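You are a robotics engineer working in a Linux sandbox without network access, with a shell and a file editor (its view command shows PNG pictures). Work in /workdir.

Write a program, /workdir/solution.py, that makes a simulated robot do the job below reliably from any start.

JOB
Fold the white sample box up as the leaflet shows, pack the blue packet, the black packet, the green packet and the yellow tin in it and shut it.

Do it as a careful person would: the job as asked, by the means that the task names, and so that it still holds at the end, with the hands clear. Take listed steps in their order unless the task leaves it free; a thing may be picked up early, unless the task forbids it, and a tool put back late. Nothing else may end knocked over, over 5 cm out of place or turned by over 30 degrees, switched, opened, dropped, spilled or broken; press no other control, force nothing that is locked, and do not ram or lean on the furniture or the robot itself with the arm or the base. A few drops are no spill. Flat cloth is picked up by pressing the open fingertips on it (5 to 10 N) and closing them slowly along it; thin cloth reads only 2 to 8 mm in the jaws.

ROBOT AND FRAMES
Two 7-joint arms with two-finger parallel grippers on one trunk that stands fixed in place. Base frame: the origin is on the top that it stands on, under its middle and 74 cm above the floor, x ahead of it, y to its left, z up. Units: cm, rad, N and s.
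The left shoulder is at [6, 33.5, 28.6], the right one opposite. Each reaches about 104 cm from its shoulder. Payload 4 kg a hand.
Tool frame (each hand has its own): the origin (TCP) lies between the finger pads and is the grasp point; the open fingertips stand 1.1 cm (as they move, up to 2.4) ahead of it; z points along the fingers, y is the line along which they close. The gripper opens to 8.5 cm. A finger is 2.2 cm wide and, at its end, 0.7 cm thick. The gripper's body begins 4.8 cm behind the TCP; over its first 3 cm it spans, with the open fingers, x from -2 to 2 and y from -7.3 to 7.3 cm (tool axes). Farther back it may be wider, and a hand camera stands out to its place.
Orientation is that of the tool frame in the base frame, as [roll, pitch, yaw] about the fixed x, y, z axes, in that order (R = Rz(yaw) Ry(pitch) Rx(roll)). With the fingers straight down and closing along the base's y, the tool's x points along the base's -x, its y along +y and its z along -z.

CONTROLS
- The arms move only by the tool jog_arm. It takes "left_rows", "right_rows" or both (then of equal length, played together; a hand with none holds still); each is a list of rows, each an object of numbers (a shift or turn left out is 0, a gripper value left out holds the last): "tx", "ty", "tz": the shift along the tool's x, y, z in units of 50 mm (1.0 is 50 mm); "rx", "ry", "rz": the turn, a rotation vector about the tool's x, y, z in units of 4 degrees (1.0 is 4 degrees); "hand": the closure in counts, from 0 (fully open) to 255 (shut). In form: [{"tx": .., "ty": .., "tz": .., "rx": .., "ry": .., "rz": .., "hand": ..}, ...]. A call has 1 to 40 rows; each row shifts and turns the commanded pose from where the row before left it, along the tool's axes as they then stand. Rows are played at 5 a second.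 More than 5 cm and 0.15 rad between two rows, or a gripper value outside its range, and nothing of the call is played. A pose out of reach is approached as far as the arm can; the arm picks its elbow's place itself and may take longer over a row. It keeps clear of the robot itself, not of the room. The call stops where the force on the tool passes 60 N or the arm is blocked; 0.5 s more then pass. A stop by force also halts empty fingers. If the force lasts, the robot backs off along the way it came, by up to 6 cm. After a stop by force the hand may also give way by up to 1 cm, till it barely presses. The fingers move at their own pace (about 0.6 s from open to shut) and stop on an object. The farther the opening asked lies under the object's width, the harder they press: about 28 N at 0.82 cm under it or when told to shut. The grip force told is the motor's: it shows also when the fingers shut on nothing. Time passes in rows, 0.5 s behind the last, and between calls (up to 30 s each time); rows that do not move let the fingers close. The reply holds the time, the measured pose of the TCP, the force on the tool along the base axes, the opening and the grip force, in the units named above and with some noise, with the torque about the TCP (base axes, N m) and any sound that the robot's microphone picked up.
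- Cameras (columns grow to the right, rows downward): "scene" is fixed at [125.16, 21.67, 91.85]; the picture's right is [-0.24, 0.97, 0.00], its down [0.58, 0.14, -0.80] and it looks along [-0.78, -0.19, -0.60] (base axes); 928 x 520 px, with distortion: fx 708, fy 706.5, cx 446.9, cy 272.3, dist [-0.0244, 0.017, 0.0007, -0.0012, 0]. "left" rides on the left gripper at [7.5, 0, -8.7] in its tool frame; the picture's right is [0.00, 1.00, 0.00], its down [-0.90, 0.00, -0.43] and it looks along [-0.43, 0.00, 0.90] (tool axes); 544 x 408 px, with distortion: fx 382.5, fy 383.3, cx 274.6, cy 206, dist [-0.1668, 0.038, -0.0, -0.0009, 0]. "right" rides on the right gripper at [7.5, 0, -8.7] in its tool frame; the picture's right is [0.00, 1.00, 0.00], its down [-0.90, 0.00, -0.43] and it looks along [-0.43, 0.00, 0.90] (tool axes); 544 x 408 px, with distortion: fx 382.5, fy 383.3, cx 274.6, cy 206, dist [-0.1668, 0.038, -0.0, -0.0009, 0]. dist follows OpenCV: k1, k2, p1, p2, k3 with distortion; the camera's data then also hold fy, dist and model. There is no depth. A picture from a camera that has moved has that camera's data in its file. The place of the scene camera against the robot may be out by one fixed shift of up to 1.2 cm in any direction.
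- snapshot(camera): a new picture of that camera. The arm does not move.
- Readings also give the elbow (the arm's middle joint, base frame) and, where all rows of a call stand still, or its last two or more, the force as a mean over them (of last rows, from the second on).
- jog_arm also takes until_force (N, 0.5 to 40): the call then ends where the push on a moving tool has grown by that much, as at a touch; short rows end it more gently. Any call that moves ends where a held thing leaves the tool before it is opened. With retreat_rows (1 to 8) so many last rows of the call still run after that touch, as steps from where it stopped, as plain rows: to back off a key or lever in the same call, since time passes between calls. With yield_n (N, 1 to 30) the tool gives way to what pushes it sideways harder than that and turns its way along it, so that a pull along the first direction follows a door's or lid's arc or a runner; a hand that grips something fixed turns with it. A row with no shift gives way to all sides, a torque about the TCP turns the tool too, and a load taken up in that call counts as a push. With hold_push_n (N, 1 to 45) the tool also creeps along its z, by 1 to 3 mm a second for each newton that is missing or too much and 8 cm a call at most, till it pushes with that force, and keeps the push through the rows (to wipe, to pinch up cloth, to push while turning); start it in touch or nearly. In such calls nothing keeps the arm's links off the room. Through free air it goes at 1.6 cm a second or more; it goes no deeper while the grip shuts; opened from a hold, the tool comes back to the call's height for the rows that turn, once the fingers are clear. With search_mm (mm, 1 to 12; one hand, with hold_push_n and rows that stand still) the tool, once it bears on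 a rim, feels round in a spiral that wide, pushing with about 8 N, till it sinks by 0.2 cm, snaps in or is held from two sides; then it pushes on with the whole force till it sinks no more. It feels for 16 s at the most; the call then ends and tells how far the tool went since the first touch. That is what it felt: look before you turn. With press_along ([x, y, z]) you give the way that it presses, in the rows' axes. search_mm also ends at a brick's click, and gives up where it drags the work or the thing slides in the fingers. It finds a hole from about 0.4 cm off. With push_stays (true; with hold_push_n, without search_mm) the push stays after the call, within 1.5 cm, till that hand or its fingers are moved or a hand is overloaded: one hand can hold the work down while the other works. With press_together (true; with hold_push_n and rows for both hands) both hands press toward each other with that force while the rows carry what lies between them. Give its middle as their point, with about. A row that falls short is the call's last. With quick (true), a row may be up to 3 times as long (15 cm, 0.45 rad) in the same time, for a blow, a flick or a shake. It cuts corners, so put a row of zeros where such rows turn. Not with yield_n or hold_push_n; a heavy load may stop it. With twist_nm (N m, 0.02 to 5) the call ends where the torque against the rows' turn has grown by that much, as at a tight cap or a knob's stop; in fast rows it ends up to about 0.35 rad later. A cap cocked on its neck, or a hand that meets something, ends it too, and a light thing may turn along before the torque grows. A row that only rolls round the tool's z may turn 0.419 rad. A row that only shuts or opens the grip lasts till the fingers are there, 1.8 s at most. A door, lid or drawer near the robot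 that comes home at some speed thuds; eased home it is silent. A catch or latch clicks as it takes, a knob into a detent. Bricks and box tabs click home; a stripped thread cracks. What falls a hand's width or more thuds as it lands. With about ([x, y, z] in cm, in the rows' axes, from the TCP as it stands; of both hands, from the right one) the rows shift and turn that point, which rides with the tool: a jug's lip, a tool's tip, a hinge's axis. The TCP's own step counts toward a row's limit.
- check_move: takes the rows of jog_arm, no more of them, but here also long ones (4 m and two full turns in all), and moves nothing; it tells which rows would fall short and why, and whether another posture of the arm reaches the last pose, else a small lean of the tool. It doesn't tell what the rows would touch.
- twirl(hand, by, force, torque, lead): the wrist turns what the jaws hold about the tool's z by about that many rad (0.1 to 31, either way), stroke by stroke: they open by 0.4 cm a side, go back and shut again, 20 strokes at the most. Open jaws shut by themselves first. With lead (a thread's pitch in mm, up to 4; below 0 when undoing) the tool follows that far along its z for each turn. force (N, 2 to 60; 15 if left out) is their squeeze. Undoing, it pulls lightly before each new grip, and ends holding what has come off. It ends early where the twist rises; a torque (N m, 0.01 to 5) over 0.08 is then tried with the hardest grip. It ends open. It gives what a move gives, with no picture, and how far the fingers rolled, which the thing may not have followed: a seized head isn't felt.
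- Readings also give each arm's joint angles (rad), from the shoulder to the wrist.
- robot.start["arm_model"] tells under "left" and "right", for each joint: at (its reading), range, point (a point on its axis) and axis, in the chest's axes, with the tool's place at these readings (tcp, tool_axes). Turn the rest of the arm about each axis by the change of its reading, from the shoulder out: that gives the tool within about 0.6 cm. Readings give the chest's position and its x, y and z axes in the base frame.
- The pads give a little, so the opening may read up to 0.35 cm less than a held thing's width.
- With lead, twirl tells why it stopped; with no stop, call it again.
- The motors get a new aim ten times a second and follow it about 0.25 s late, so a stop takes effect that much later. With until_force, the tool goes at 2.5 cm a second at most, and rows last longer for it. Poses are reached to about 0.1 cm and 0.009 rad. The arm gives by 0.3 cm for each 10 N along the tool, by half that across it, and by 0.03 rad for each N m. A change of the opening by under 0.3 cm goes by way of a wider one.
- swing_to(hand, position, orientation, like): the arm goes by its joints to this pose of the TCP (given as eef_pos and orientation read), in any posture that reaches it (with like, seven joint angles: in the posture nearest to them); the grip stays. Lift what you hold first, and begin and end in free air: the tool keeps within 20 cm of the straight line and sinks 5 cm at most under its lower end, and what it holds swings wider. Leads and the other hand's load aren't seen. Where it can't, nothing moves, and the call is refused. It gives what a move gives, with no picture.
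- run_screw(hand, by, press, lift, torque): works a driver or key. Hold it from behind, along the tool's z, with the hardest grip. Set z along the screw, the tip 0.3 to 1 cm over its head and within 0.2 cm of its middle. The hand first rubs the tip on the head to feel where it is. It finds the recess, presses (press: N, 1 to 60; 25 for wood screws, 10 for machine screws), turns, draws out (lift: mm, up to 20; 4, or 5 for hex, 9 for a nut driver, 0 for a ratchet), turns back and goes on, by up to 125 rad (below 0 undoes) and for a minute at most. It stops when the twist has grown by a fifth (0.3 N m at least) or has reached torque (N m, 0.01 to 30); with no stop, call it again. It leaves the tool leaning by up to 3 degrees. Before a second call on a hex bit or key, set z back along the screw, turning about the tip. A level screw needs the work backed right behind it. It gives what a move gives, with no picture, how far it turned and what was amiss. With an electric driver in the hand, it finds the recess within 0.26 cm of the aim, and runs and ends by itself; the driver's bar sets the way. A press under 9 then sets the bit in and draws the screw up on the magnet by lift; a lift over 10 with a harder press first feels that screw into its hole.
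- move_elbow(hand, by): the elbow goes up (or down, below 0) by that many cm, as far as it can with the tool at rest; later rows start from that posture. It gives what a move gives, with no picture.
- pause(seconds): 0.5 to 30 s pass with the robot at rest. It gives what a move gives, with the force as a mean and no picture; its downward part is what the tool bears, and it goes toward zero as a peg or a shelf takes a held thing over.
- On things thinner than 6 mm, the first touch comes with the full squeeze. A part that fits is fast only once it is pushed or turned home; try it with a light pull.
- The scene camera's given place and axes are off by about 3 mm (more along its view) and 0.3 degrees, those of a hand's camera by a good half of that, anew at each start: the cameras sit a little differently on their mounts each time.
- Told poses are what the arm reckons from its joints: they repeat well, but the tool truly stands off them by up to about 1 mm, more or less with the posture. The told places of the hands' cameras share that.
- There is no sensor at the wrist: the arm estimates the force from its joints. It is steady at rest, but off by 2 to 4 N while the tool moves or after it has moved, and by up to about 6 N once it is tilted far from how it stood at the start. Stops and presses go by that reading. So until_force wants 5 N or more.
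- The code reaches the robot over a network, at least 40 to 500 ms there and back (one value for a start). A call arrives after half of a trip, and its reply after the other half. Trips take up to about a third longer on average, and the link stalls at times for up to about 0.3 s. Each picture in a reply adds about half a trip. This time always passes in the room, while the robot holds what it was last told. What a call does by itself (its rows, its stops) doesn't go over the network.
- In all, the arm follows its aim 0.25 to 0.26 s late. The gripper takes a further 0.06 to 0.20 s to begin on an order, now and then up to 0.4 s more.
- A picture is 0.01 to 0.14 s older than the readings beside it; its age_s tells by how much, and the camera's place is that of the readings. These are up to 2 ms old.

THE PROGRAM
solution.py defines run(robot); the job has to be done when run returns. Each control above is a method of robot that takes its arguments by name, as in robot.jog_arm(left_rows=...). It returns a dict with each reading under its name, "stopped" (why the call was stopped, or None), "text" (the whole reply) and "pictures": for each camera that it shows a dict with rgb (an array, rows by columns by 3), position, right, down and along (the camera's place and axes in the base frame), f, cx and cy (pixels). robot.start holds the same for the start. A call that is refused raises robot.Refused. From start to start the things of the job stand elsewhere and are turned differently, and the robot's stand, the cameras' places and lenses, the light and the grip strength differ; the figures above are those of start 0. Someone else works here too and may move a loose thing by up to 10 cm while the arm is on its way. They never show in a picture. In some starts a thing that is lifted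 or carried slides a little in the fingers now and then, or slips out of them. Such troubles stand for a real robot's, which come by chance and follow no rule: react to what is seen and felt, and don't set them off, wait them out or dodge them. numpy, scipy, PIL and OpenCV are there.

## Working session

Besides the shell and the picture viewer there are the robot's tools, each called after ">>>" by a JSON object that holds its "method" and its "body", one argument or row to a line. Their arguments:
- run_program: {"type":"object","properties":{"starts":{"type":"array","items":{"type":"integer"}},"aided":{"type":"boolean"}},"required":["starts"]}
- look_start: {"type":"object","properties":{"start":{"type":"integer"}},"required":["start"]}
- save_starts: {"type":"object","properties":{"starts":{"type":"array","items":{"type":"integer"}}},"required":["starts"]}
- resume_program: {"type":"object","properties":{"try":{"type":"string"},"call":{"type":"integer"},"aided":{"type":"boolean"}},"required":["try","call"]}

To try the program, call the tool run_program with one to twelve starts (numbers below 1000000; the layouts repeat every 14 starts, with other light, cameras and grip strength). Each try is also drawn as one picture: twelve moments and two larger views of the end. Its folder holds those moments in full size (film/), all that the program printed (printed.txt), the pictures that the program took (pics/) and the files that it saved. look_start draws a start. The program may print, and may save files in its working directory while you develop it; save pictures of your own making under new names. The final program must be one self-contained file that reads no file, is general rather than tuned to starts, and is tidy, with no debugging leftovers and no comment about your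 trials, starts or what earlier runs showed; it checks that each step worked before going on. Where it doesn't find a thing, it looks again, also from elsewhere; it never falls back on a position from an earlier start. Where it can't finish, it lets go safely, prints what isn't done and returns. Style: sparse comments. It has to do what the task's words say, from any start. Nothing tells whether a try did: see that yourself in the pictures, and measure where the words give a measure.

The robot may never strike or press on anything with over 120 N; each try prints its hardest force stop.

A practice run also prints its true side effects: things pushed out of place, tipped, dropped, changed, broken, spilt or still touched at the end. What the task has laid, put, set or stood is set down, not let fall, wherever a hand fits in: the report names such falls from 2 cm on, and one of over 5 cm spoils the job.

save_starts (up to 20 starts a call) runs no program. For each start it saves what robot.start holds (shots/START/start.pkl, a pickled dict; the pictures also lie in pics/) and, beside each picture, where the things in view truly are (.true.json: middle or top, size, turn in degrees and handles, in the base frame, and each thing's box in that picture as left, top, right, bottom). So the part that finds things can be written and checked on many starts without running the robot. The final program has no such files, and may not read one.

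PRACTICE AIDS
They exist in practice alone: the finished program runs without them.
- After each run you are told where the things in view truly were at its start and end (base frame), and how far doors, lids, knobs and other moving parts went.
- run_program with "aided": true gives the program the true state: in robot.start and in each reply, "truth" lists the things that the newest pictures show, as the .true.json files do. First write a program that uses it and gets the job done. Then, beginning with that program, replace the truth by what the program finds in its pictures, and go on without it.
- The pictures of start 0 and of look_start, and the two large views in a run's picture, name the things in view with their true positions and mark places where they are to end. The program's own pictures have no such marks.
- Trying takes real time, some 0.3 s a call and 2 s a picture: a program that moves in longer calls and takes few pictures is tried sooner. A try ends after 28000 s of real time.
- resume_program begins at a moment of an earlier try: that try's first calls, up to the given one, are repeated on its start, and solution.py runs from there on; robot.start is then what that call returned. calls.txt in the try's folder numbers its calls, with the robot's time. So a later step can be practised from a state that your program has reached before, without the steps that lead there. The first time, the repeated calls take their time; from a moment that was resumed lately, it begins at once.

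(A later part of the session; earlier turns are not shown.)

```bash
cd /workdir; cat src/b_rig.py; cat src/dbg.py
```

```text
# ---------------------------------------------------------------- moving the arms

SHORT_OF = 'out of reach'


class Rig:
    """Moves the hands along ways: lists of (position, axes[, gap[, force to exert]]) in the base frame."""

    def __init__(self, robot):
        self.robot, self.room, self.heard = robot, None, ''
        self.reading = robot.start
        self.aim = {h: self.pose(h) for h in HANDS}
        self.carrying = self.barred = None

    def call(self, control, **arguments):
        try:
            reply = getattr(self.robot, control)(**arguments)
        except self.robot.Refused as refusal:
            raise Trouble(f'{control} was refused: {refusal}')
        if 'left_eef_pos' in reply:
            self.reading = reply
        self.heard += ''.join(line for line in reply['text'].split('\n') if 'heard' in line)
        return reply

    def pose(self, hand):
        return (np.array(self.reading[hand + '_eef_pos'], float),
                Rotation.from_euler('xyz', self.reading[hand + '_orientation']).as_matrix())

    def joints(self, hand):
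        return JOINT_SIGNS[hand] * self.reading[hand + '_joint angles']

    def gap(self, hand):
        return float(np.clip(self.reading[hand + '_finger_gap'], 0, OPEN))

    def body(self, hand):
        return balls(hand, *self.pose(hand), self.gap(hand))[0]

    def give(self, hand):
        """The tool's compliance matrix, cm per N."""
        p, R, joints = forward(hand, self.joints(hand))
        J = np.array([np.cross(axis, p - point) for point, axis in joints]).T
        return J / JOINT_STIFFNESS @ J.T + R * TOOL_GIVE @ R.T

    def lag(self, hand):
        return self.aim[hand][0] - self.pose(hand)[0]

    def wait(self, seconds):
        self.call('pause', seconds=seconds)

    def picture(self, camera):
        return self.call('snapshot', camera=camera)['pictures'][camera]

    def rows(self, ways, step, turn):
        rows, at = {h: [] for h in ways}, {h: self.aim[h] for h in ways}
        for k in range(max(map(len, ways.values()))):
            goals = {h: way[min(k, len(way) - 1)] for h, way in ways.items()}
            n = int(max(max(norm(g[0] - at[h][0]) / step, norm(turn_between(at[h][1], g[1])) / turn)
                        for h, g in goals.items())) + 1
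            for h, goal in goals.items():
                p, R = at[h]
                shift, rotation = (goal[0] - p) / n, turn_between(R, goal[1]) / n
                for _ in range(n):
                    values = np.r_[R.T @ shift / 5, np.degrees(rotation) / 4].tolist()
                    row = dict(zip(('tx', 'ty', 'tz', 'rx', 'ry', 'rz'), values))
                    if len(goal) > 2 and goal[2] is not None:
                        row['hand'] = float(np.clip(255 * (1 - goal[2] / OPEN), 0, 255))
                    rows[h].append(row)
                    R = R @ Rotation.from_rotvec(rotation).as_matrix()
                at[h] = goal[:2]
        return rows, at

    def play(self, ways, step=4.5, turn=.145, **options):
        """Returns why the move stopped early, or None."""
        ways = {h: [(w[0] + self.give(h) @ w[3], *w[1:3]) if len(w) > 3 else w for w in way]
                for h, way in ways.items()}
        rows, ends = self.rows(ways, step, turn)
        for i in range(0, len(next(iter(rows.values()))), 40):
            reply = self.call('jog_arm', **{h + '_rows': r[i:i + 40] for h, r in rows.items()}, **options)
            stop = reply['stopped']
            if not stop and SHORT_OF in reply['text']:
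                stop = SHORT_OF
            if stop:
                self.aim.update({h: self.pose(h) for h in ways})
                return stop
        self.aim.update(ends)
        return None

    def go(self, hand, way, step=1., turn=.12, **options):
        """Follow a way to its end; a card that leaves the fingers only interrupts it."""
        for _ in range(20):
            stop = self.play({hand: way}, step, turn, **options)
            if not stop or 'left the tool' not in stop:
                break
            p = self.pose(hand)[0]
            way = way[min(int(np.argmin([norm(w[0] - p) for w in way])) + 1, len(way) - 1):]
        need(not stop, f'the {hand} hand stopped: {stop}')

    def grip(self, hand, gap):
        self.go(hand, [(*self.aim[hand], gap)] * 3)
        return self.gap(hand)

    def press(self, hand, touch, force):
        """Bear down at a pose, deeper or less deep till the arm gives as it does under that force."""
        force = min(force, 3 / self.give(hand)[2, 2])  # an arm that lags by more counts as blocked
        for _ in range(3):
            self.go(hand, [(*touch[:3], -force * Z)], .4)
            miss = self.pose(hand)[0][2] - touch[0][2]
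            if abs(miss) < .1 * force * self.give(hand)[2, 2]:
                return
            touch = (touch[0] + np.clip(miss, -.4, .4) * Z, *touch[1:])

    def lower(self, hand, goal):
        """Descend by feel."""
        self.aim[hand] = self.pose(hand)
        stop = self.play({hand: [goal]}, .5, until_force=12)
        need(not stop, f'the {hand} hand met something on its way down')

    def rise(self, hand, height):
        p, R = self.pose(hand)
        if p[2] < height - .5:
            top = np.r_[p[:2], height]
            self.go(hand, [(p, R), (within_reach(hand, top, R), R)], 3)

    def disentangle(self, height, hands=HANDS):
        """Raise the hands; where one is hemmed in, the higher one steps away from what is nearest."""
        for hand in list(hands) * 4:
            try:
                self.rise(hand, height)
            except Trouble:
                mover = max(hands, key=lambda h: self.pose(h)[0][2] + 3 * (h == hand))
                p, R = self.aim[mover] = self.pose(mover)
                steps = p + [np.r_[3 * polar(a), 1] for a in range(0, 360, 30)]
                centres, free = self.leeway(mover, steps, np.array([R] * len(steps)), self.gap(mover))
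                free = np.minimum(free, apart(centres, self.body(OTHER[mover])[None]))
                self.play({mover: [(steps[free.argmax()], R)]}, 1, until_force=15)

    def route(self, hand, start, goal, height, roll, straight):
        """Up, over and down, unwinding the wrist the way that its limit allows."""
        ends = [(within_reach(hand, np.r_[p[:2], max(p[2], height)], R), R) for p, R in (start, goal[:2])]
        qa, qb = (posture(hand, *end) for end in ends)
        qa[6] += 2 * np.pi * np.round((roll - qa[6]) / (2 * np.pi))
        n = int(max(norm(ends[1][0] - ends[0][0]) / 3.6, abs(qb - qa).max() / .115)) + 2
        u = np.linspace(0, 1, n)[:, None]
        p, R, _ = forward(hand, qa + (qb - qa) * u)
        line = ends[0][0] + (ends[1][0] - ends[0][0]) * u
        p = line if straight else np.c_[p[:, :2], line[:, 2]]
        up, fall = (np.linspace(a, b, int(norm(b - a) / 4.2) + 2)
                    for a, b in ((start[0], ends[0][0]), (ends[1][0], goal[0])))
        p = np.r_[up[1:-1], p, fall[1:]]
        R = np.array([start[1]] * (len(up) - 2) + list(R) + [goal[1]] * (len(fall) - 1))
        return np.r_[within_reach(hand, p[:-1], R[:-1]), p[-1:]], R

    def leeway(self, hand, p, R, gap):
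        centres, q = balls(hand, p, R, gap)
        room = self.room.clearance(centres) if self.room else 9
        return centres, np.minimum(room, joint_margin(q) + 2)

    def travel(self, goals, height=9.):
        """Bring hands to their goals through free air. What falls short is planned anew, around that posture."""
        self.barred = {h: np.zeros((0, 7)) for h in HANDS}
        for attempt in range(5):
            for ways in self.plan(goals, height, attempt):
                self.aim.update({h: self.pose(h) for h in ways})
                stop = self.play(ways)
                if stop:
                    break
            if stop != SHORT_OF:
                break
            for hand, way in ways.items():
                if attempt and f'{hand} hand {SHORT_OF}' in self.reading['text']:
                    q = np.array([posture(hand, p, R) for p, R, _ in way])
                    reached = norm(q - posture(hand, *self.pose(hand))).argmin()
                    self.barred[hand] = np.r_[self.barred[hand], q[reached + 2:reached + 3]]
                self.straighten(hand)
        need(not stop, f'the arms stopped on their way: {stop}')
        for hand in goals:
            self.straighten(hand)

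    def plan(self, goals, height, attempt):
        """The legs of a journey, on which an idle hand is moved aside if need be."""
        best, orders = None, list(leg_orders(goals))
        orders = orders[-2:] if attempt > 1 else orders
        for detours, legs in itertools.product((0, 150), orders):
            if best and best[0] > (1.2 if detours else 2):
                break
            plan = self.plan_legs(legs, height, detours, max(attempt - 2, 0))
            if best is None or plan[0] > best[0] + .3 * (best[0] > 0):
                best = plan
        need(best[0] > -.5, 'no free way for the arms')
        return best[1]

    def routes(self, hand, start, goal, height, roll, detours, variant):
        """Direct ways, ever higher, then ways by postures ever farther off them. A load goes straight if it can."""
        levels = [height] + [z for z in (16, 24, 32, 40) if z > height]
        direct = itertools.product(levels[-variant:], {False, hand == self.carrying})
        for level, straight in sorted(direct, key=lambda way: way[0] - 14 * way[1]):
            yield self.route(hand, start, goal, level, roll, straight)
        random = np.random.default_rng(variant)
        qa, qb = posture(hand, *start), posture(hand, *goal[:2])
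        qa[6] = roll
        for scatter in np.linspace(.3, .9, detours):
            level = random.choice(levels)
            p, R, _ = forward(hand, qa + random.random() * (qb - qa) + scatter * random.normal(size=7) * [1, .5, 0, 1, 1, 1, .3])
            via = np.r_[p[:2], np.clip(p[2], max(level, 16), 50)], R
            if R[2, 2] < -.4 and self.leeway(hand, via[0][None], R[None], OPEN)[1][0] > 2:
                there = self.route(hand, start, via, level, roll, False)
                onward = self.route(hand, via, goal, level, posture(hand, *via)[6], False)
                yield map(np.concatenate, zip(there, onward))

    def plan_legs(self, legs, height, detours, variant):
        at = {h: self.pose(h) for h in HANDS}
        roll = {h: self.joints(h)[6] for h in HANDS}
        gaps = {h: self.gap(h) for h in HANDS}
        worst, plan = 9, []
        for leg in legs:
            ways, swept = {}, {h: balls(h, *at[h], gaps[h])[0][None] for h in HANDS}
            for h, goal in leg.items():
                gap = goal[2] if len(goal) > 2 else None
                gaps[h] = gaps[h] if gap is None else gap
                options = []
                for p, R in self.routes(h, at[h], goal, height, roll[h], detours, variant):
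                    centres, free = self.leeway(h, p, R, gaps[h])
                    free = min(free.min() + 3 - np.clip(min(free[0], free[-1]), 0, 3), 3)
                    if len(leg) == 1:
                        free = min(free, passing(centres, swept[OTHER[h]]))
                    if (norm(posture(h, p, R)[:, None] - self.barred[h]) < .12).any():
                        free = min(free, -.3)
                    options.append((free, p, R, centres))
                    if free >= 2.4:
                        break
                free, p, R, swept[h] = max(options, key=lambda option: option[0])
                ways[h] = [(a, b, gap if a[2] >= min(height, p[-1, 2]) - .1 else None) for a, b in zip(p, R)]
                worst, at[h], roll[h] = min(worst, free), goal[:2], posture(h, *goal[:2])[6]
            worst = min(worst, passing(*swept.values()))
            plan.append(ways)
        return worst, plan

    def straighten(self, hand):
        """Bring an elbow that has drifted, or a shoulder that has wound up, back to where the plans expect it."""
        p, R = self.pose(hand)
        q = posture(hand, p, R)
        if norm(self.body(hand)[HAND_BALLS + 3] - self.reading[hand + '_elbow']) > 6 and abs(q[6]) < 2.9:
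            self.call('move_elbow', hand=hand, by=20)
        if abs(self.joints(hand)[0] - q[0]) > 1.3 and abs(q[6]) < 3 and p[2] > 25 and hand != self.carrying:
            centres, free = self.leeway(hand, *forward(hand, np.linspace(self.joints(hand), q, 12))[:2], OPEN)
            if min(free.min(), apart(centres, self.body(OTHER[hand])[None]).min()) > 2.5:
                with suppress(Trouble):
                    self.call('swing_to', hand=hand, position=p.tolist(), like=(JOINT_SIGNS[hand] * q).tolist(),
                              orientation=list(self.reading[hand + '_orientation']))
        self.aim[hand] = self.pose(hand)


def within_reach(hand, p, R):
    v = p - WRIST * R[..., 2] - SHOULDER[hand]
    reach = np.sqrt(np.maximum(np.where(p[..., 2] > 12, 71, 73) ** 2 - v[..., 2] ** 2, 1))
    return p - v * [1, 1, 0] * np.maximum(1 - reach / norm(v[..., :2]), 0)[..., None]


def passing(a, b):
    """How well two moving arms clear each other. A lack counts little, as the robot keeps them from touching."""
    steps = np.arange(max(len(a), len(b)))
    between = apart(*(centres[np.minimum(steps, len(centres) - 1)] for centres in (a, b)))
    between = between.min() - max(min(between[0], between[-1], 6) - 2.5, 0)
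    return max(between, between / 50)


def ready(hand):
    return np.array([40., 40 * SIDE[hand], 38]), facing(-Z, X)


def leg_orders(goals):
    yield [goals]
    if len(goals) == 2:
        for h in HANDS:
            yield [{h: goals[h]}, {OTHER[h]: goals[OTHER[h]]}]
    for h in goals:
        aside = {OTHER[h]: ready(OTHER[h])}
        rest = [{OTHER[h]: goals[OTHER[h]]}] if len(goals) == 2 else []
        yield [{**aside, h: goals[h]}] + rest
        yield [aside, {h: goals[h]}] + rest



# ======== development only
import pickle, time, os, traceback, builtins
np.set_printoptions(precision=2, suppress=True, linewidth=170)
TRUTH, NCALL, JOB, T0 = {}, [0], [None], time.time()
def log(*a):
    with open('log.txt', 'a') as f: builtins.print(*a, file=f)
def print(*a): log('##', ' '.join(map(str, a))[:110])
SHORT = {('side',-1):'left side',('side',1):'right side','front':'front wall','top':'wall top','inner':'inner wall','back':'back wall','lid':'lid','flap':'flap'}
def nm(k): return k if isinstance(k, str) else k[0][0] + ''.join('-+'[x > 0] for x in k[1:])
_call = Rig.call
def call(self, control, **kw):
    NCALL[0] += 1
    if control == 'swing_to': log('     swing', NCALL[0], kw['hand'], self.joints(kw['hand']))
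    r = _call(self, control, **kw)
    if r.get('truth') and r.get('pictures'):
        self.fresh = {t['name'].replace('white sample box ', ''): t for t in r['truth']}; TRUTH.update(self.fresh)
    extra = [l for l in r['text'].split('\n') if l and not l.startswith(('left_', 'right_', 'clock', 'chest', 'left joints allow', 'right joints allow', 'taken', 'stops so far', 'head pan'))]
    if extra and control != 'move_elbow' and 'left the tool' not in extra[0]: log('     >>', NCALL[0], control, ' | '.join(extra).split('; the commanded')[0][:150])
    return r
Rig.call = call
def true_place():
    t = TRUTH.get('inside')
    if t: return np.r_[(np.array(t['top']) - to_base((0, 0, t['yaw']), (0, .17, 0)))[:2], t['yaw']]
def state(job):
    s = 'at %s' % np.round(np.r_[job.place[:2], wrap(job.place[2])], 1); tp = true_place()
    if tp is not None: s += ' err %s %.1f' % (to_local(tp, job.place * [1, 1, 0])[:2], wrap(job.place[2] - tp[2]))
    return s
def true_angles(skip=()):
    return ' '.join('%s=%.0f' % (''.join(w[0] for w in k.split()) + ('ng' if 'wing' in k else ''), v['now']) for k, v in sorted(TRUTH.items()) if 'now' in v and abs(v['now']) > 1 and not any(w in k for w in skip))
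def wrapm(cls, name, before=None, after=None):
    f = getattr(cls, name)
    def g(self, *a, **k):
        if before: before(self, *a, **k)
        r = f(self, *a, **k)
        if after: after(self, r, *a, **k)
        return r
    setattr(cls, name, g)
def stamp(j): return '[%d %.0fs %.0fr]' % (NCALL[0], j.rig.reading['clock'], time.time() - T0)
KEEP = []
_init = View.__init__
def vinit(self, camera, picture, bodies, room=None):
    self.raw = (camera, picture, bodies); _init(self, camera, picture, bodies, room)
View.__init__ = vinit
def looked(j, r, focus=None, loose=(), *a, **k):
    if loose or box_match(j.views, *j.box)[0] < .9: log('   look', state(j), 'm%.2f' % box_match(j.views, *j.box)[0], 'n%d' % len(j.views), *['%s=%d' % (nm(n), j.angles.get(n, 0)) for n in loose], '|', true_angles(('ear', 'side') if 'front' in j.angles or 'inner' in j.angles else ()) if loose else '')
    pickle.dump(([v.raw for v in j.views], j.place, j.angles, loose, dict(TRUTH), j.whites), open('look%03d.pkl' % NCALL[0], 'wb'))
def save(j):
    pickle.dump(dict(room=j.rig.room.__dict__, place=j.place, angles=j.angles, things=j.things, packed=j.packed, whites=j.whites, glare=j.glare, views=[v.raw for v in j.views], todo=[s.name for g in j.groups for s in g]), open('state%03d.pkl' % NCALL[0], 'wb'))
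def therr(j, n): return '' if n not in TRUTH or n not in j.things else 'err %s' % (j.things[n][:2] - TRUTH[n]['centre'][:2])
wrapm(Job, 'look_at_box', None, looked)
wrapm(Job, 'advance', save)
wrapm(Job, 'map_room', None, lambda j, r, vs: pickle.dump(([v.raw for v in vs], j.place, j.things, j.whites), open('survey.pkl', 'wb')))
wrapm(Job, 'survey', None, lambda j, r: log(stamp(j), 'survey', state(j), *['%s %s' % (n[:3], np.round(p).astype(int)) for n, p in j.things.items()]))
wrapm(Job, 'fold', lambda j, c: log(stamp(j), 'FOLD', nm(c.step.name), c.hand, c.step.works.index(c.work), c.work.helpers.index(c.helper)))
wrapm(Job, 'slide', lambda j, h, w, p: log(stamp(j), 'SLIDE', h, np.round(w.poses[0][0]), w.drawback, 'to', np.round(np.r_[p[-1][:2], wrap(p[-1][2])], 1), len(p)))
wrapm(Job, 'carry', lambda j, n, h, g, t, l=0: log(stamp(j), 'PACK' if l else 'PARK', n, h, 'db%.1f' % g.drawback, np.round(j.things[n]), '->', np.round(t), therr(j, n)))
wrapm(Job, 'drag', lambda j, n, h, g, t: log(stamp(j), 'DRAG', n, h, 'db%.1f' % g.drawback, np.round(j.things[n]), '->', np.round(t)))
wrapm(Job, 'find', None, lambda j, r, n: log('   found', n, np.round(j.things[n]), therr(j, n)))
wrapm(Job, 'recover', None, lambda j, r, n: log('   recovered', j.handled, np.round(j.things[j.handled], 1), TRUTH.get(n.removesuffix(TIPPED), {}).get('centre')))
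wrapm(Job, 'box_stayed', None, lambda j, r, h: log('   hover', r, state(j)) if not r else None)
wrapm(Act, 'bears', None, lambda a, r, p, d: log('   settle %.2f bears %.2f' % (displaced(a.held_at, a.place), r)))
wrapm(Rig, 'press', None, lambda g, r, h, t, f: log('   press', h, 'F', np.round(g.reading[h + '_force']), 'miss', g.pose(h)[0] - t[0]) if abs(g.reading[h + '_force'][2] - f) > 6 else 0)
SHOTS = []
def wound(g, r, h):
    d = g.joints(h) - posture(h, *g.pose(h))
    if abs(d[0]) > 1.3: log('     wound', NCALL[0], h, g.joints(h), g.pose(h)[0])
wrapm(Rig, 'straighten', None, wound)
def verbose(act, hand):
    if not VERBOSE or JOB[0].last.name not in VERBOSE[0]: return
    g = act.rig; p = to_local(act.place, g.pose(hand)[0]); B = spin(Z, np.radians(act.place[2]))
    s = '%s p %s lag %s F %s gap %.2f' % (hand[0], p, g.lag(hand) @ B, np.round(g.reading[hand + '_force'] @ B), g.gap(hand))
    line = [f.line for f in traceback.extract_stack() if f.name in ('perform', 'lock', 'experiment')][-1]
    if len(VERBOSE) > 4 and not any(w in line for w in VERBOSE[4]): return log('     ', NCALL[0], line[:24], s)
    pic = g.picture('scene'); v = View('scene', pic, {}); u = v.project(to_base(act.place, (0, -8 if JOB[0].last.name == 'front' else 16 if JOB[0].last.name == 'back' else 3, 8))).astype(int)
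    im = cv2.getRectSubPix(np.asarray(pic['rgb']), (300, 225), (float(u[0]), float(u[1])))
    tag = (line[line.find('['):].replace("'", '').split(',')[0] if '[' in line else line[4:14])[:10]
    SHOTS.append(cv2.putText(im.copy(), tag, (3, 14), 0, .5, (255, 0, 0), 1))
    cv2.imwrite('shots%d.png' % ((len(SHOTS) - 1) // 16), np.vstack([np.hstack((SHOTS[(len(SHOTS) - 1) // 16 * 16:] + [0 * im] * 16)[i:i + 4]) for i in range(0, 16, 4)])[..., ::-1])
    tp = true_place()
    log('     ', NCALL[0], tag, s, '|', true_angles(VERBOSE[1]), '|', *(() if tp is None else (to_local(act.place, tp * [1, 1, 0])[:2], '%.0f z%.1f' % (wrap(tp[2] - act.place[2]), TRUTH['inside']['top'][2]))))
wrapm(Act, 'work', None, lambda a, r, *k: verbose(a, a.worker))
wrapm(Act, 'help', None, lambda a, r, *k, **o: verbose(a, OTHER[a.worker]))
_survey = Job.survey
def survey(self):
    JOB[0] = self
    global RESUME
    if isinstance(RESUME, list):
        def when(r): return float(open('/workdir/runs/%s/calls.txt' % r[0]).read().split('\n')[r[1] - 1].split()[1])
        RESUME = '/workdir/runs/%s/state%03d.pkl' % min(RESUME, key=lambda r: abs(when(r) - self.rig.reading['clock']))
        log(RESUME)
    if RESUME:
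        d = pickle.load(open(RESUME, 'rb')); room = Room.__new__(Room); room.__dict__.update(d['room'])
        self.rig.room, self.planner = room, Planner(room)
        self.place, self.angles, self.things, self.packed, self.whites = (d[k] for k in ('place', 'angles', 'things', 'packed', 'whites'))
        self.glare = d.get('glare', Counter())
        self.views = [View(*raw, room) for raw in d['views']]
        for v in self.views: v.balance(*self.whites[v.camera])
        self.groups = [g for g in ([s for s in g if s.name in d['todo'] + ['back'] * ('back' not in self.angles)] for g in self.groups) if g]
        NCALL[0] = int(RESUME[-7:-4]); self.surveyed = True
        if VERBOSE and len(VERBOSE) > 3: stay = Job.box_stayed; Job.box_stayed = lambda j, h: (stay(j, h), setattr(j, 'place', j.place + to_base((0, 0, j.place[2]), VERBOSE[3])))[0]
    else: _survey(self)
Job.survey = survey
_adv = Job.advance
def adv(self):
    if STOP and STOP not in [s.name for g in self.groups for s in g] or VERBOSE and self.planner.doubts.total() >= VERBOSE[2]: save(self); self.groups = []; return True
    return _adv(self)
Job.advance = adv
_rinit = Rig.__init__
def rinit(self, robot):
    if 'left_eef_pos' not in robot.start: robot.start.update(robot.pause(seconds=.5)); NCALL[0] += 1
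    _rinit(self, robot)
Rig.__init__ = rinit
_run = run
def run(robot):
    try: _run(robot)
    except Exception: log(traceback.format_exc()); raise
    log('END', '%.0fr' % (time.time() - T0), true_angles())
```

```bash
cd /workdir; cut -c1-220 runs/079_start196/log.txt | head -150
```

```text
[28 81s 155r] survey at [ 17.5 -13.3 114.8] err [ 0.34 -0.12] -0.2 blu [28 16 76] bla [ 40  24 183] gre [ 36   3 131] yel [47  8 30]
[28 81s 156r] FOLD s- left 0 8
   settle 0.26 bears 0.93
   look at [ 17.4 -13.1 114.9] err [0.44 0.  ] -0.1 m0.97 n1 s-=85 | lbe=-12 lfe=-12 ls=85
[50 150s 286r] PARK green packet right db0.0 [ 36.   3. 131.] -> [18. 22.  0.] err [ 0.   -0.05]
[59 207s 442r] SLIDE left [-9.  0.  5.] 0.0 to [ 29.4  -7.1 114.9] 7
[69 267s 477r] FOLD s+ right 0 11
   settle 0.43 bears 0.73
   look at [ 29.2  -7.3 115.5] err [0.15 0.32] -0.5 m0.93 n1 s+=85 | lbe=-12 lfe=-12 ls=85 rbe=-12 rfe=-12 rs=85
[92 330s 529r] FOLD e-- right 1 0
   look at [ 29.4  -6.8 115.7] err [ 0.54 -0.06] -0.3 m0.93 n1 e--=104 | lbe=-12 lfe=86 ls=86 rbe=-12 rfe=-12 rs=85
[109 371s 565r] FOLD e++ left 0 0
   look at [ 29.1  -7.2 115.9] err [0.31 0.31] -0.1 m0.94 n1 e++=86 | lbe=-12 lfe=86 ls=86 rbe=89 rfe=-12 rs=81
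[124 408s 599r] FOLD e+- left 0 14
   look at [ 29.3  -7.  115.7] err [0.41 0.03] -0.3 m0.96 n1 e+-=102 | lbe=-12 lfe=86 ls=86 rbe=89 rfe=88 rs=83
[141 452s 670r] PARK yellow tin right db0.0 [47.  8. 30.] -> [30. 26.  0.] err [0.  0.1]
[152 500s 740r] SLIDE left [-9.  0.  5.] 0.0 to [ 39.3   7.  125.7] 8
[162 549s 785r] FOLD e-+ right 0 0
   look at [ 39.    7.1 125.6] err [0.32 0.3 ] -0.4 m0.99 n1 e-+=83 | lbe=85 lfe=86 ls=86 rbe=88 rfe=88 rs=83
[177 588s 835r] FOLD inner left 0 0
   settle 0.21 bears 0.85
   look at [ 39.    7.  125.7] err [0.27 0.36] -0.3 m0.99 n1 inner=21 | iw=16 wt=3
[193 630s 889r] FOLD front left 1 2
     >> 206 jog_arm stopped in row 7 (right hand): the force on the tool passed its limit at 60 N (the readings are from after the stop)
## Setback: the left hand stopped: stopped in row 7 (right hand): the force on the tool passed its limit at 60 N 
   look at [ 39.2   6.9 125.7] err [ 0.21 -0.02] -0.3 m0.98 n2 front=47 | fw=46 iw=13 wt=1
[216 691s 969r] FOLD front left 1 2
     >> 232 jog_arm heard: click, click
   look at [ 39.1   6.9 126.3] err [0.19 0.17] 0.3 m0.98 n1 front=90 | fw=90 iw=98 wt=81
[239 767s 1065r] FOLD w+ right 0 9
   settle 0.14 bears 0.75
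   look at [ 39.1   6.7 126.9] err [0.15 0.25] 0.9 m0.98 n1 w+=103 | fw=90 iw=98 rlwng=95 wt=81
[259 819s 1107r] FOLD w- left 0 1
   settle 0.00 bears 0.86
   look at [ 39.1   7.2 126.9] err [ 0.45 -0.08] -0.1 m0.99 n1 w-=103 | fw=90 iw=98 llwng=96 rlwng=95 wt=81
[278 873s 1150r] FOLD flap left 0 8
   settle 0.00 bears 0.89
     >> 295 jog_arm left hand out of reach, approached as far as the arm can: row 7 (row 7: the arm would meet the other arm; short by 1.1 cm and 0.0 rad)
## Setback: the left hand stopped: out of reach
     >> 299 jog_arm left hand out of reach, approached as far as the arm can: row 3 (row 3: the arm would meet the other arm; short by 2.7 cm and 0.0 rad)
   look at [ 39.4   7.1 126.9] err [ 0.31 -0.15] -0.1 m0.96 n2 flap=59 | fw=90 iw=98 llwng=96 lf=63 rlwng=95 wt=81
[312 950s 1206r] PACK blue packet right db0.0 [28. 16. 76.] -> [ 43.   6. 397.] err [-0.15  0.1 ]
## Setback: the arms stopped on their way: stopped in row 7 (right hand): the held thing left the tool; the comma
   found blue packet [28. 16. 78.] err [-0.4   0.35]
     swing 327 left [-1.66 -0.19  1.28  2.   -0.14  1.24  1.75]
   recovered blue packet [28.2 16.3 75.8] [28.1, 16.0, 1.0]
[332 993s 1235r] PACK blue packet right db0.5 [28. 16. 76.] -> [ 43.   6. 217.] err [0.05 0.3 ]
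     >> 339 jog_arm stopped in row 14 (right hand): the force on the tool changed by as much as was asked
[343 1022s 1255r] PACK black packet right db0.5 [ 40.  24. 183.] -> [ 35.   7. 396.] err [0.2 0.2]
## Setback: the black packet is not in the box
   found black packet [32.  5. 50.] err [-0.35  0.3 ]
   recovered black packet [31.9  4.8 49.5] [32.3, 4.5, 1.2]
[364 1068s 1294r] PACK black packet right db2.5 [32.  5. 50.] -> [ 35.   8. 396.] err [-0.4  0.3]
[375 1091s 1312r] PACK green packet right db2.0 [18. 22.  0.] -> [ 38.   2. 126.] err [-0.5  0.1]
     >> 382 jog_arm stopped in row 14 (right hand): the force on the tool changed by as much as was asked
     >> 383 jog_arm stopped in row 2 (right hand): the force on the tool changed by as much as was asked
[387 1122s 1333r] PACK yellow tin right db0.5 [30. 26.  0.] -> [ 41.  10. 306.] err [-0.3  0.1]
[400 1151s 1358r] SLIDE left [-9.  0.  5.] 0.0 to [ 45.2   7.3 166.3] 5
[409 1180s 1376r] FOLD back right 0 0
   look at [ 44.8   7.3 166. ] err [ 0.42 -0.01] 0.0 m0.95 n1 back=9 | fw=90 iw=98 llwng=96 l=28 lf=53 rlwng=95 wt=77
## Setback: the fold stands at only 9 degrees
   look at [ 45.1   7.1 165.3] err [0.08 0.11] -0.7 m0.95 n2 back=9 | fw=90 iw=98 llwng=96 l=28 lf=53 rlwng=95 wt=77
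[432 1235s 1425r] FOLD back right 0 0
   hover False at [ 44.8   7.1 165.3] err [0.46 0.17] -0.7
[437 1250s 1435r] FOLD back right 0 0
   look at [ 45.    7.5 164.7] err [ 0.15 -0.18] -0.3 m0.91 n1 back=9 | fw=90 iw=70 llwng=96 l=23 lf=51 rlwng=95 wt=77
## Setback: the fold stands at only 9 degrees
   look at [ 45.1   7.5 165. ] err [ 0.11 -0.18] 0.0 m0.90 n2 back=9 | fw=90 iw=70 llwng=96 l=23 lf=51 rlwng=95 wt=77
[460 1305s 1486r] FOLD back right 0 1
     >> 466 jog_arm stopped in row 13 (left hand): the force on the tool changed by as much as was asked
## Setback: the left hand met something on its way down
   look at [ 45.1   7.3 165. ] err [ 0.13 -0.15] 0.0 m0.91 n2 back=9 | fw=52 iw=66 llwng=96 l=23 lf=51 rlwng=95 wt=46
[476 1346s 1507r] FOLD back right 0 0
     >> 481 jog_arm stopped in row 13 (left hand): the force on the tool changed by as much as was asked
## Setback: the left hand met something on its way down
   look at [ 44.9   6.6 165. ] err [ 0.04 -0.44] 0.0 m0.88 n2 back=9 | fw=48 iw=69 llwng=96 l=23 lf=51 rlwng=95 wt=47
[491 1381s 1526r] FOLD back right 0 1
     >> 496 jog_arm stopped in row 12 (left hand): the force on the tool changed by as much as was asked
## Setback: the left hand met something on its way down
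   look at [ 44.6   5.9 165.8] err [ 0.18 -0.3 ] -0.2 m0.89 n2 back=9 | fw=41 iw=71 llwng=96 l=22 lf=51 rlwng=95 wt=47
[506 1420s 1547r] FOLD back right 0 1
   look at [ 45.    6.3 165.8] err [-0.07 -0.8 ] -0.2 m0.89 n1 | 
   hover False at [ 45.    6.3 165.8] err [-0.07 -0.8 ] -0.2
[511 1436s 1555r] FOLD back right 0 1
     >> 515 jog_arm stopped in row 13 (left hand): the force on the tool changed by as much as was asked
## Setback: the left hand met something on its way down
   look at [ 44.5   5.2 165.8] err [ 0.01 -0.52] -0.2 m0.87 n2 back=9 | fw=41 iw=69 llwng=96 l=22 lf=51 rlwng=95 wt=47
[525 1466s 1571r] FOLD back right 0 0
   hover False at [ 43.9   4.  165.4] err [0.22 0.79] -0.6
[529 1479s 1578r] FOLD back right 0 0
   hover False at [ 43.9   4.1 165.6] err [0.31 0.67] -0.4
[533 1487s 1583r] FOLD back right 0 0
     >> 537 jog_arm stopped in row 11 (left hand): the force on the tool changed by as much as was asked
## Setback: the left hand met something on its way down
   look at [ 44.3   4.9 166. ] err [ 0.19 -0.16] -0.0 m0.91 n2 back=10 | fw=40 iw=71 llwng=96 l=22 lf=51 rlwng=95 wt=46
[547 1515s 1599r] FOLD lid right 0 0
     >> 553 jog_arm stopped in row 12 (left hand): the force on the tool changed by as much as was asked
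## Setback: the left hand met something on its way down
   look at [ 45.1   5.8 165.2] err [-0.39 -1.27] -0.8 m0.87 n2 lid=18 | fw=41 iw=69 llwng=96 l=22 lf=51 rlwng=95 wt=47
[563 1564s 1630r] FOLD lid right 0 0
   hover False at [ 44.2   5.5 165.6] err [ 0.41 -0.78] -0.4
[568 1582s 1639r] FOLD lid right 0 0
   hover False at [ 44.3   5.5 164.8] err [ 0.32 -0.78] -1.2
[572 1594s 1648r] FOLD lid right 0 0
   look at [ 43.3   1.6 165.6] err [ 0.27 -1.19] 0.6 m0.89 n2 lid=2 | fw=13 iw=70 llwng=96 l=22 lf=51 rlwng=95 wt=47
## Setback: the fold stands at only 2 degrees
   look at [ 43.3   1.2 164.8] err [ 0.17 -0.82] -0.2 m0.85 n2 lid=16 | fw=13 iw=70 llwng=96 l=22 lf=51 rlwng=95 wt=47
[611 1707s 1721r] SLIDE left [-9.  0.  5.] 0.0 to [ 39.3   3.2 174.8] 3
   look at [ 39.2   4.  174.8] err [ 0.27 -1.54] -0.2 m0.87 n2 | 
[624 1746s 1741r] FOLD lid right 0 0
   look at [ 39.    4.3 174.6] err [ 0.43 -1.79] -0.4 m0.88 n1 | 
   hover False at [ 39.    4.3 174.6] err [ 0.43 -1.79] -0.4
[629 1759s 1748r] FOLD lid right 0 0
   look at [ 39.6  -0.2 173.1] err [-0.44 -0.88] -1.9 m0.88 n2 lid=-2 | fw=13 iw=70 llwng=96 l=9 lf=65 rlwng=95 wt=47
## Setback: the fold stands at only -2 degrees
   look at [ 39.1  -0.  174.5] err [ 0.06 -0.99] -0.5 m0.85 n2 lid=6 | fw=13 iw=70 llwng=96 l=9 lf=65 rlwng=95 wt=47
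[668 1867s 1815r] FOLD lid right 0 0
   hover False at [ 38.9   0.2 174.5] err [ 0.37 -1.24] -0.5
[673 1889s 1825r] FOLD lid right 0 0
   look at [ 39.   -1.3 174.9] err [ 0.19 -3.85] -0.1 m0.83 n4 lid=10 | fw=13 iw=70 llwng=96 lf=65 rlwng=95 wt=47
## Setback: the fold stands at only 10 degrees
   look at [ 38.9  -0.8 176.6] err [ 0.25 -4.37] 1.6 m0.83 n4 lid=14 | fw=13 iw=70 llwng=96 lf=65 rlwng=95 wt=47
[720 2050s 1948r] SLIDE left [-9.  0.  5.] 0.0 to [ 46.9  13.2 116.6] 8
   look at [ 46.   12.8 116.9] err [ 0.08 -3.72] -0.1 m0.85 n3 | 
[734 2097s 1979r] FOLD lid right 0 1
   look at [ 46.   12.8 116.7] err [ 0.12 -3.66] -0.3 m0.84 n3 | 
   hover False at [ 46.   12.8 116.7] err [ 0.12 -3.66] -0.3
[745 2136s 2003r] FOLD lid right 0 1
   look at [ 40.2  10.5 117.5] err [0.58 0.34] 0.5 m0.88 n2 lid=3 | fw=13 iw=66 llwng=96 lf=65 rlwng=95 wt=43
## Setback: the fold stands at only 3 degrees
   look at [ 42.1  10.5 114.9] err [-0.34 -1.29] -2.1 m0.83 n4 lid=7 | fw=13 iw=66 llwng=96 lf=65 rlwng=95 wt=43
[788 2281s 2113r] SLIDE left [-9.  0.  5.] 0.0 to [ 48.1  12.5 114.9] 4
   look at [ 47.8  12.6 114.9] err [ 0.22 -0.85] -0.1 m0.90 n1 | 
[797 2319s 2133r] FOLD lid right 0 1
   hover False at [ 48.2  12.6 115.3] err [ 0.08 -1.17] 0.3
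[802 2338s 2143r] FOLD lid right 0 1
     >> 808 jog_arm stopped in row 15 (right hand): the force on the tool changed by as much as was asked
## Setback: the right hand met something on its way down
   look at [ 48.6  12.3 113. ] err [-0.38 -0.74] -2.0 m0.89 n2 lid=9 | fw=14 iw=70 llwng=96 lf=65 rlwng=95 wt=47
[821 2390s 2175r] FOLD lid right 0 1
   look at [ 49.2  11.9 112.3] err [-0.26 -0.77] -1.7 m0.88 n3 lid=3 | fw=13 iw=70 llwng=96 lf=50 rlwng=95 wt=47
## Setback: the fold stands at only 3 degrees
   look at [ 49.3  11.9 111.8] err [-0.39 -0.88] -2.2 m0.88 n2 lid=9 | fw=13 iw=70 llwng=96 lf=50 rlwng=95 wt=47
[864 2522s 2265r] FOLD lid right 0 0
   hover False at [ 49.   12.4 113.5] err [ 0.25 -0.84] -0.5
[869 2543s 2275r] FOLD lid right 0 0
   look at [ 50.3  12.3 114. ] err [-0.06 -0.91] -1.0 m0.88 n4 lid=1 | fw=13 iw=70 llwng=95 lf=50 rlwng=95 wt=47
## Setback: the fold stands at only 1 degrees
## Stopped, as the fold stands at only 1 degrees. Not done: lid
END 2361r fw=13 iw=70 lbe=84 lfe=86 llwng=95 ls=85 lf=50 rbe=70 rfe=88 rlwng=95 rs=86 wt=47
```

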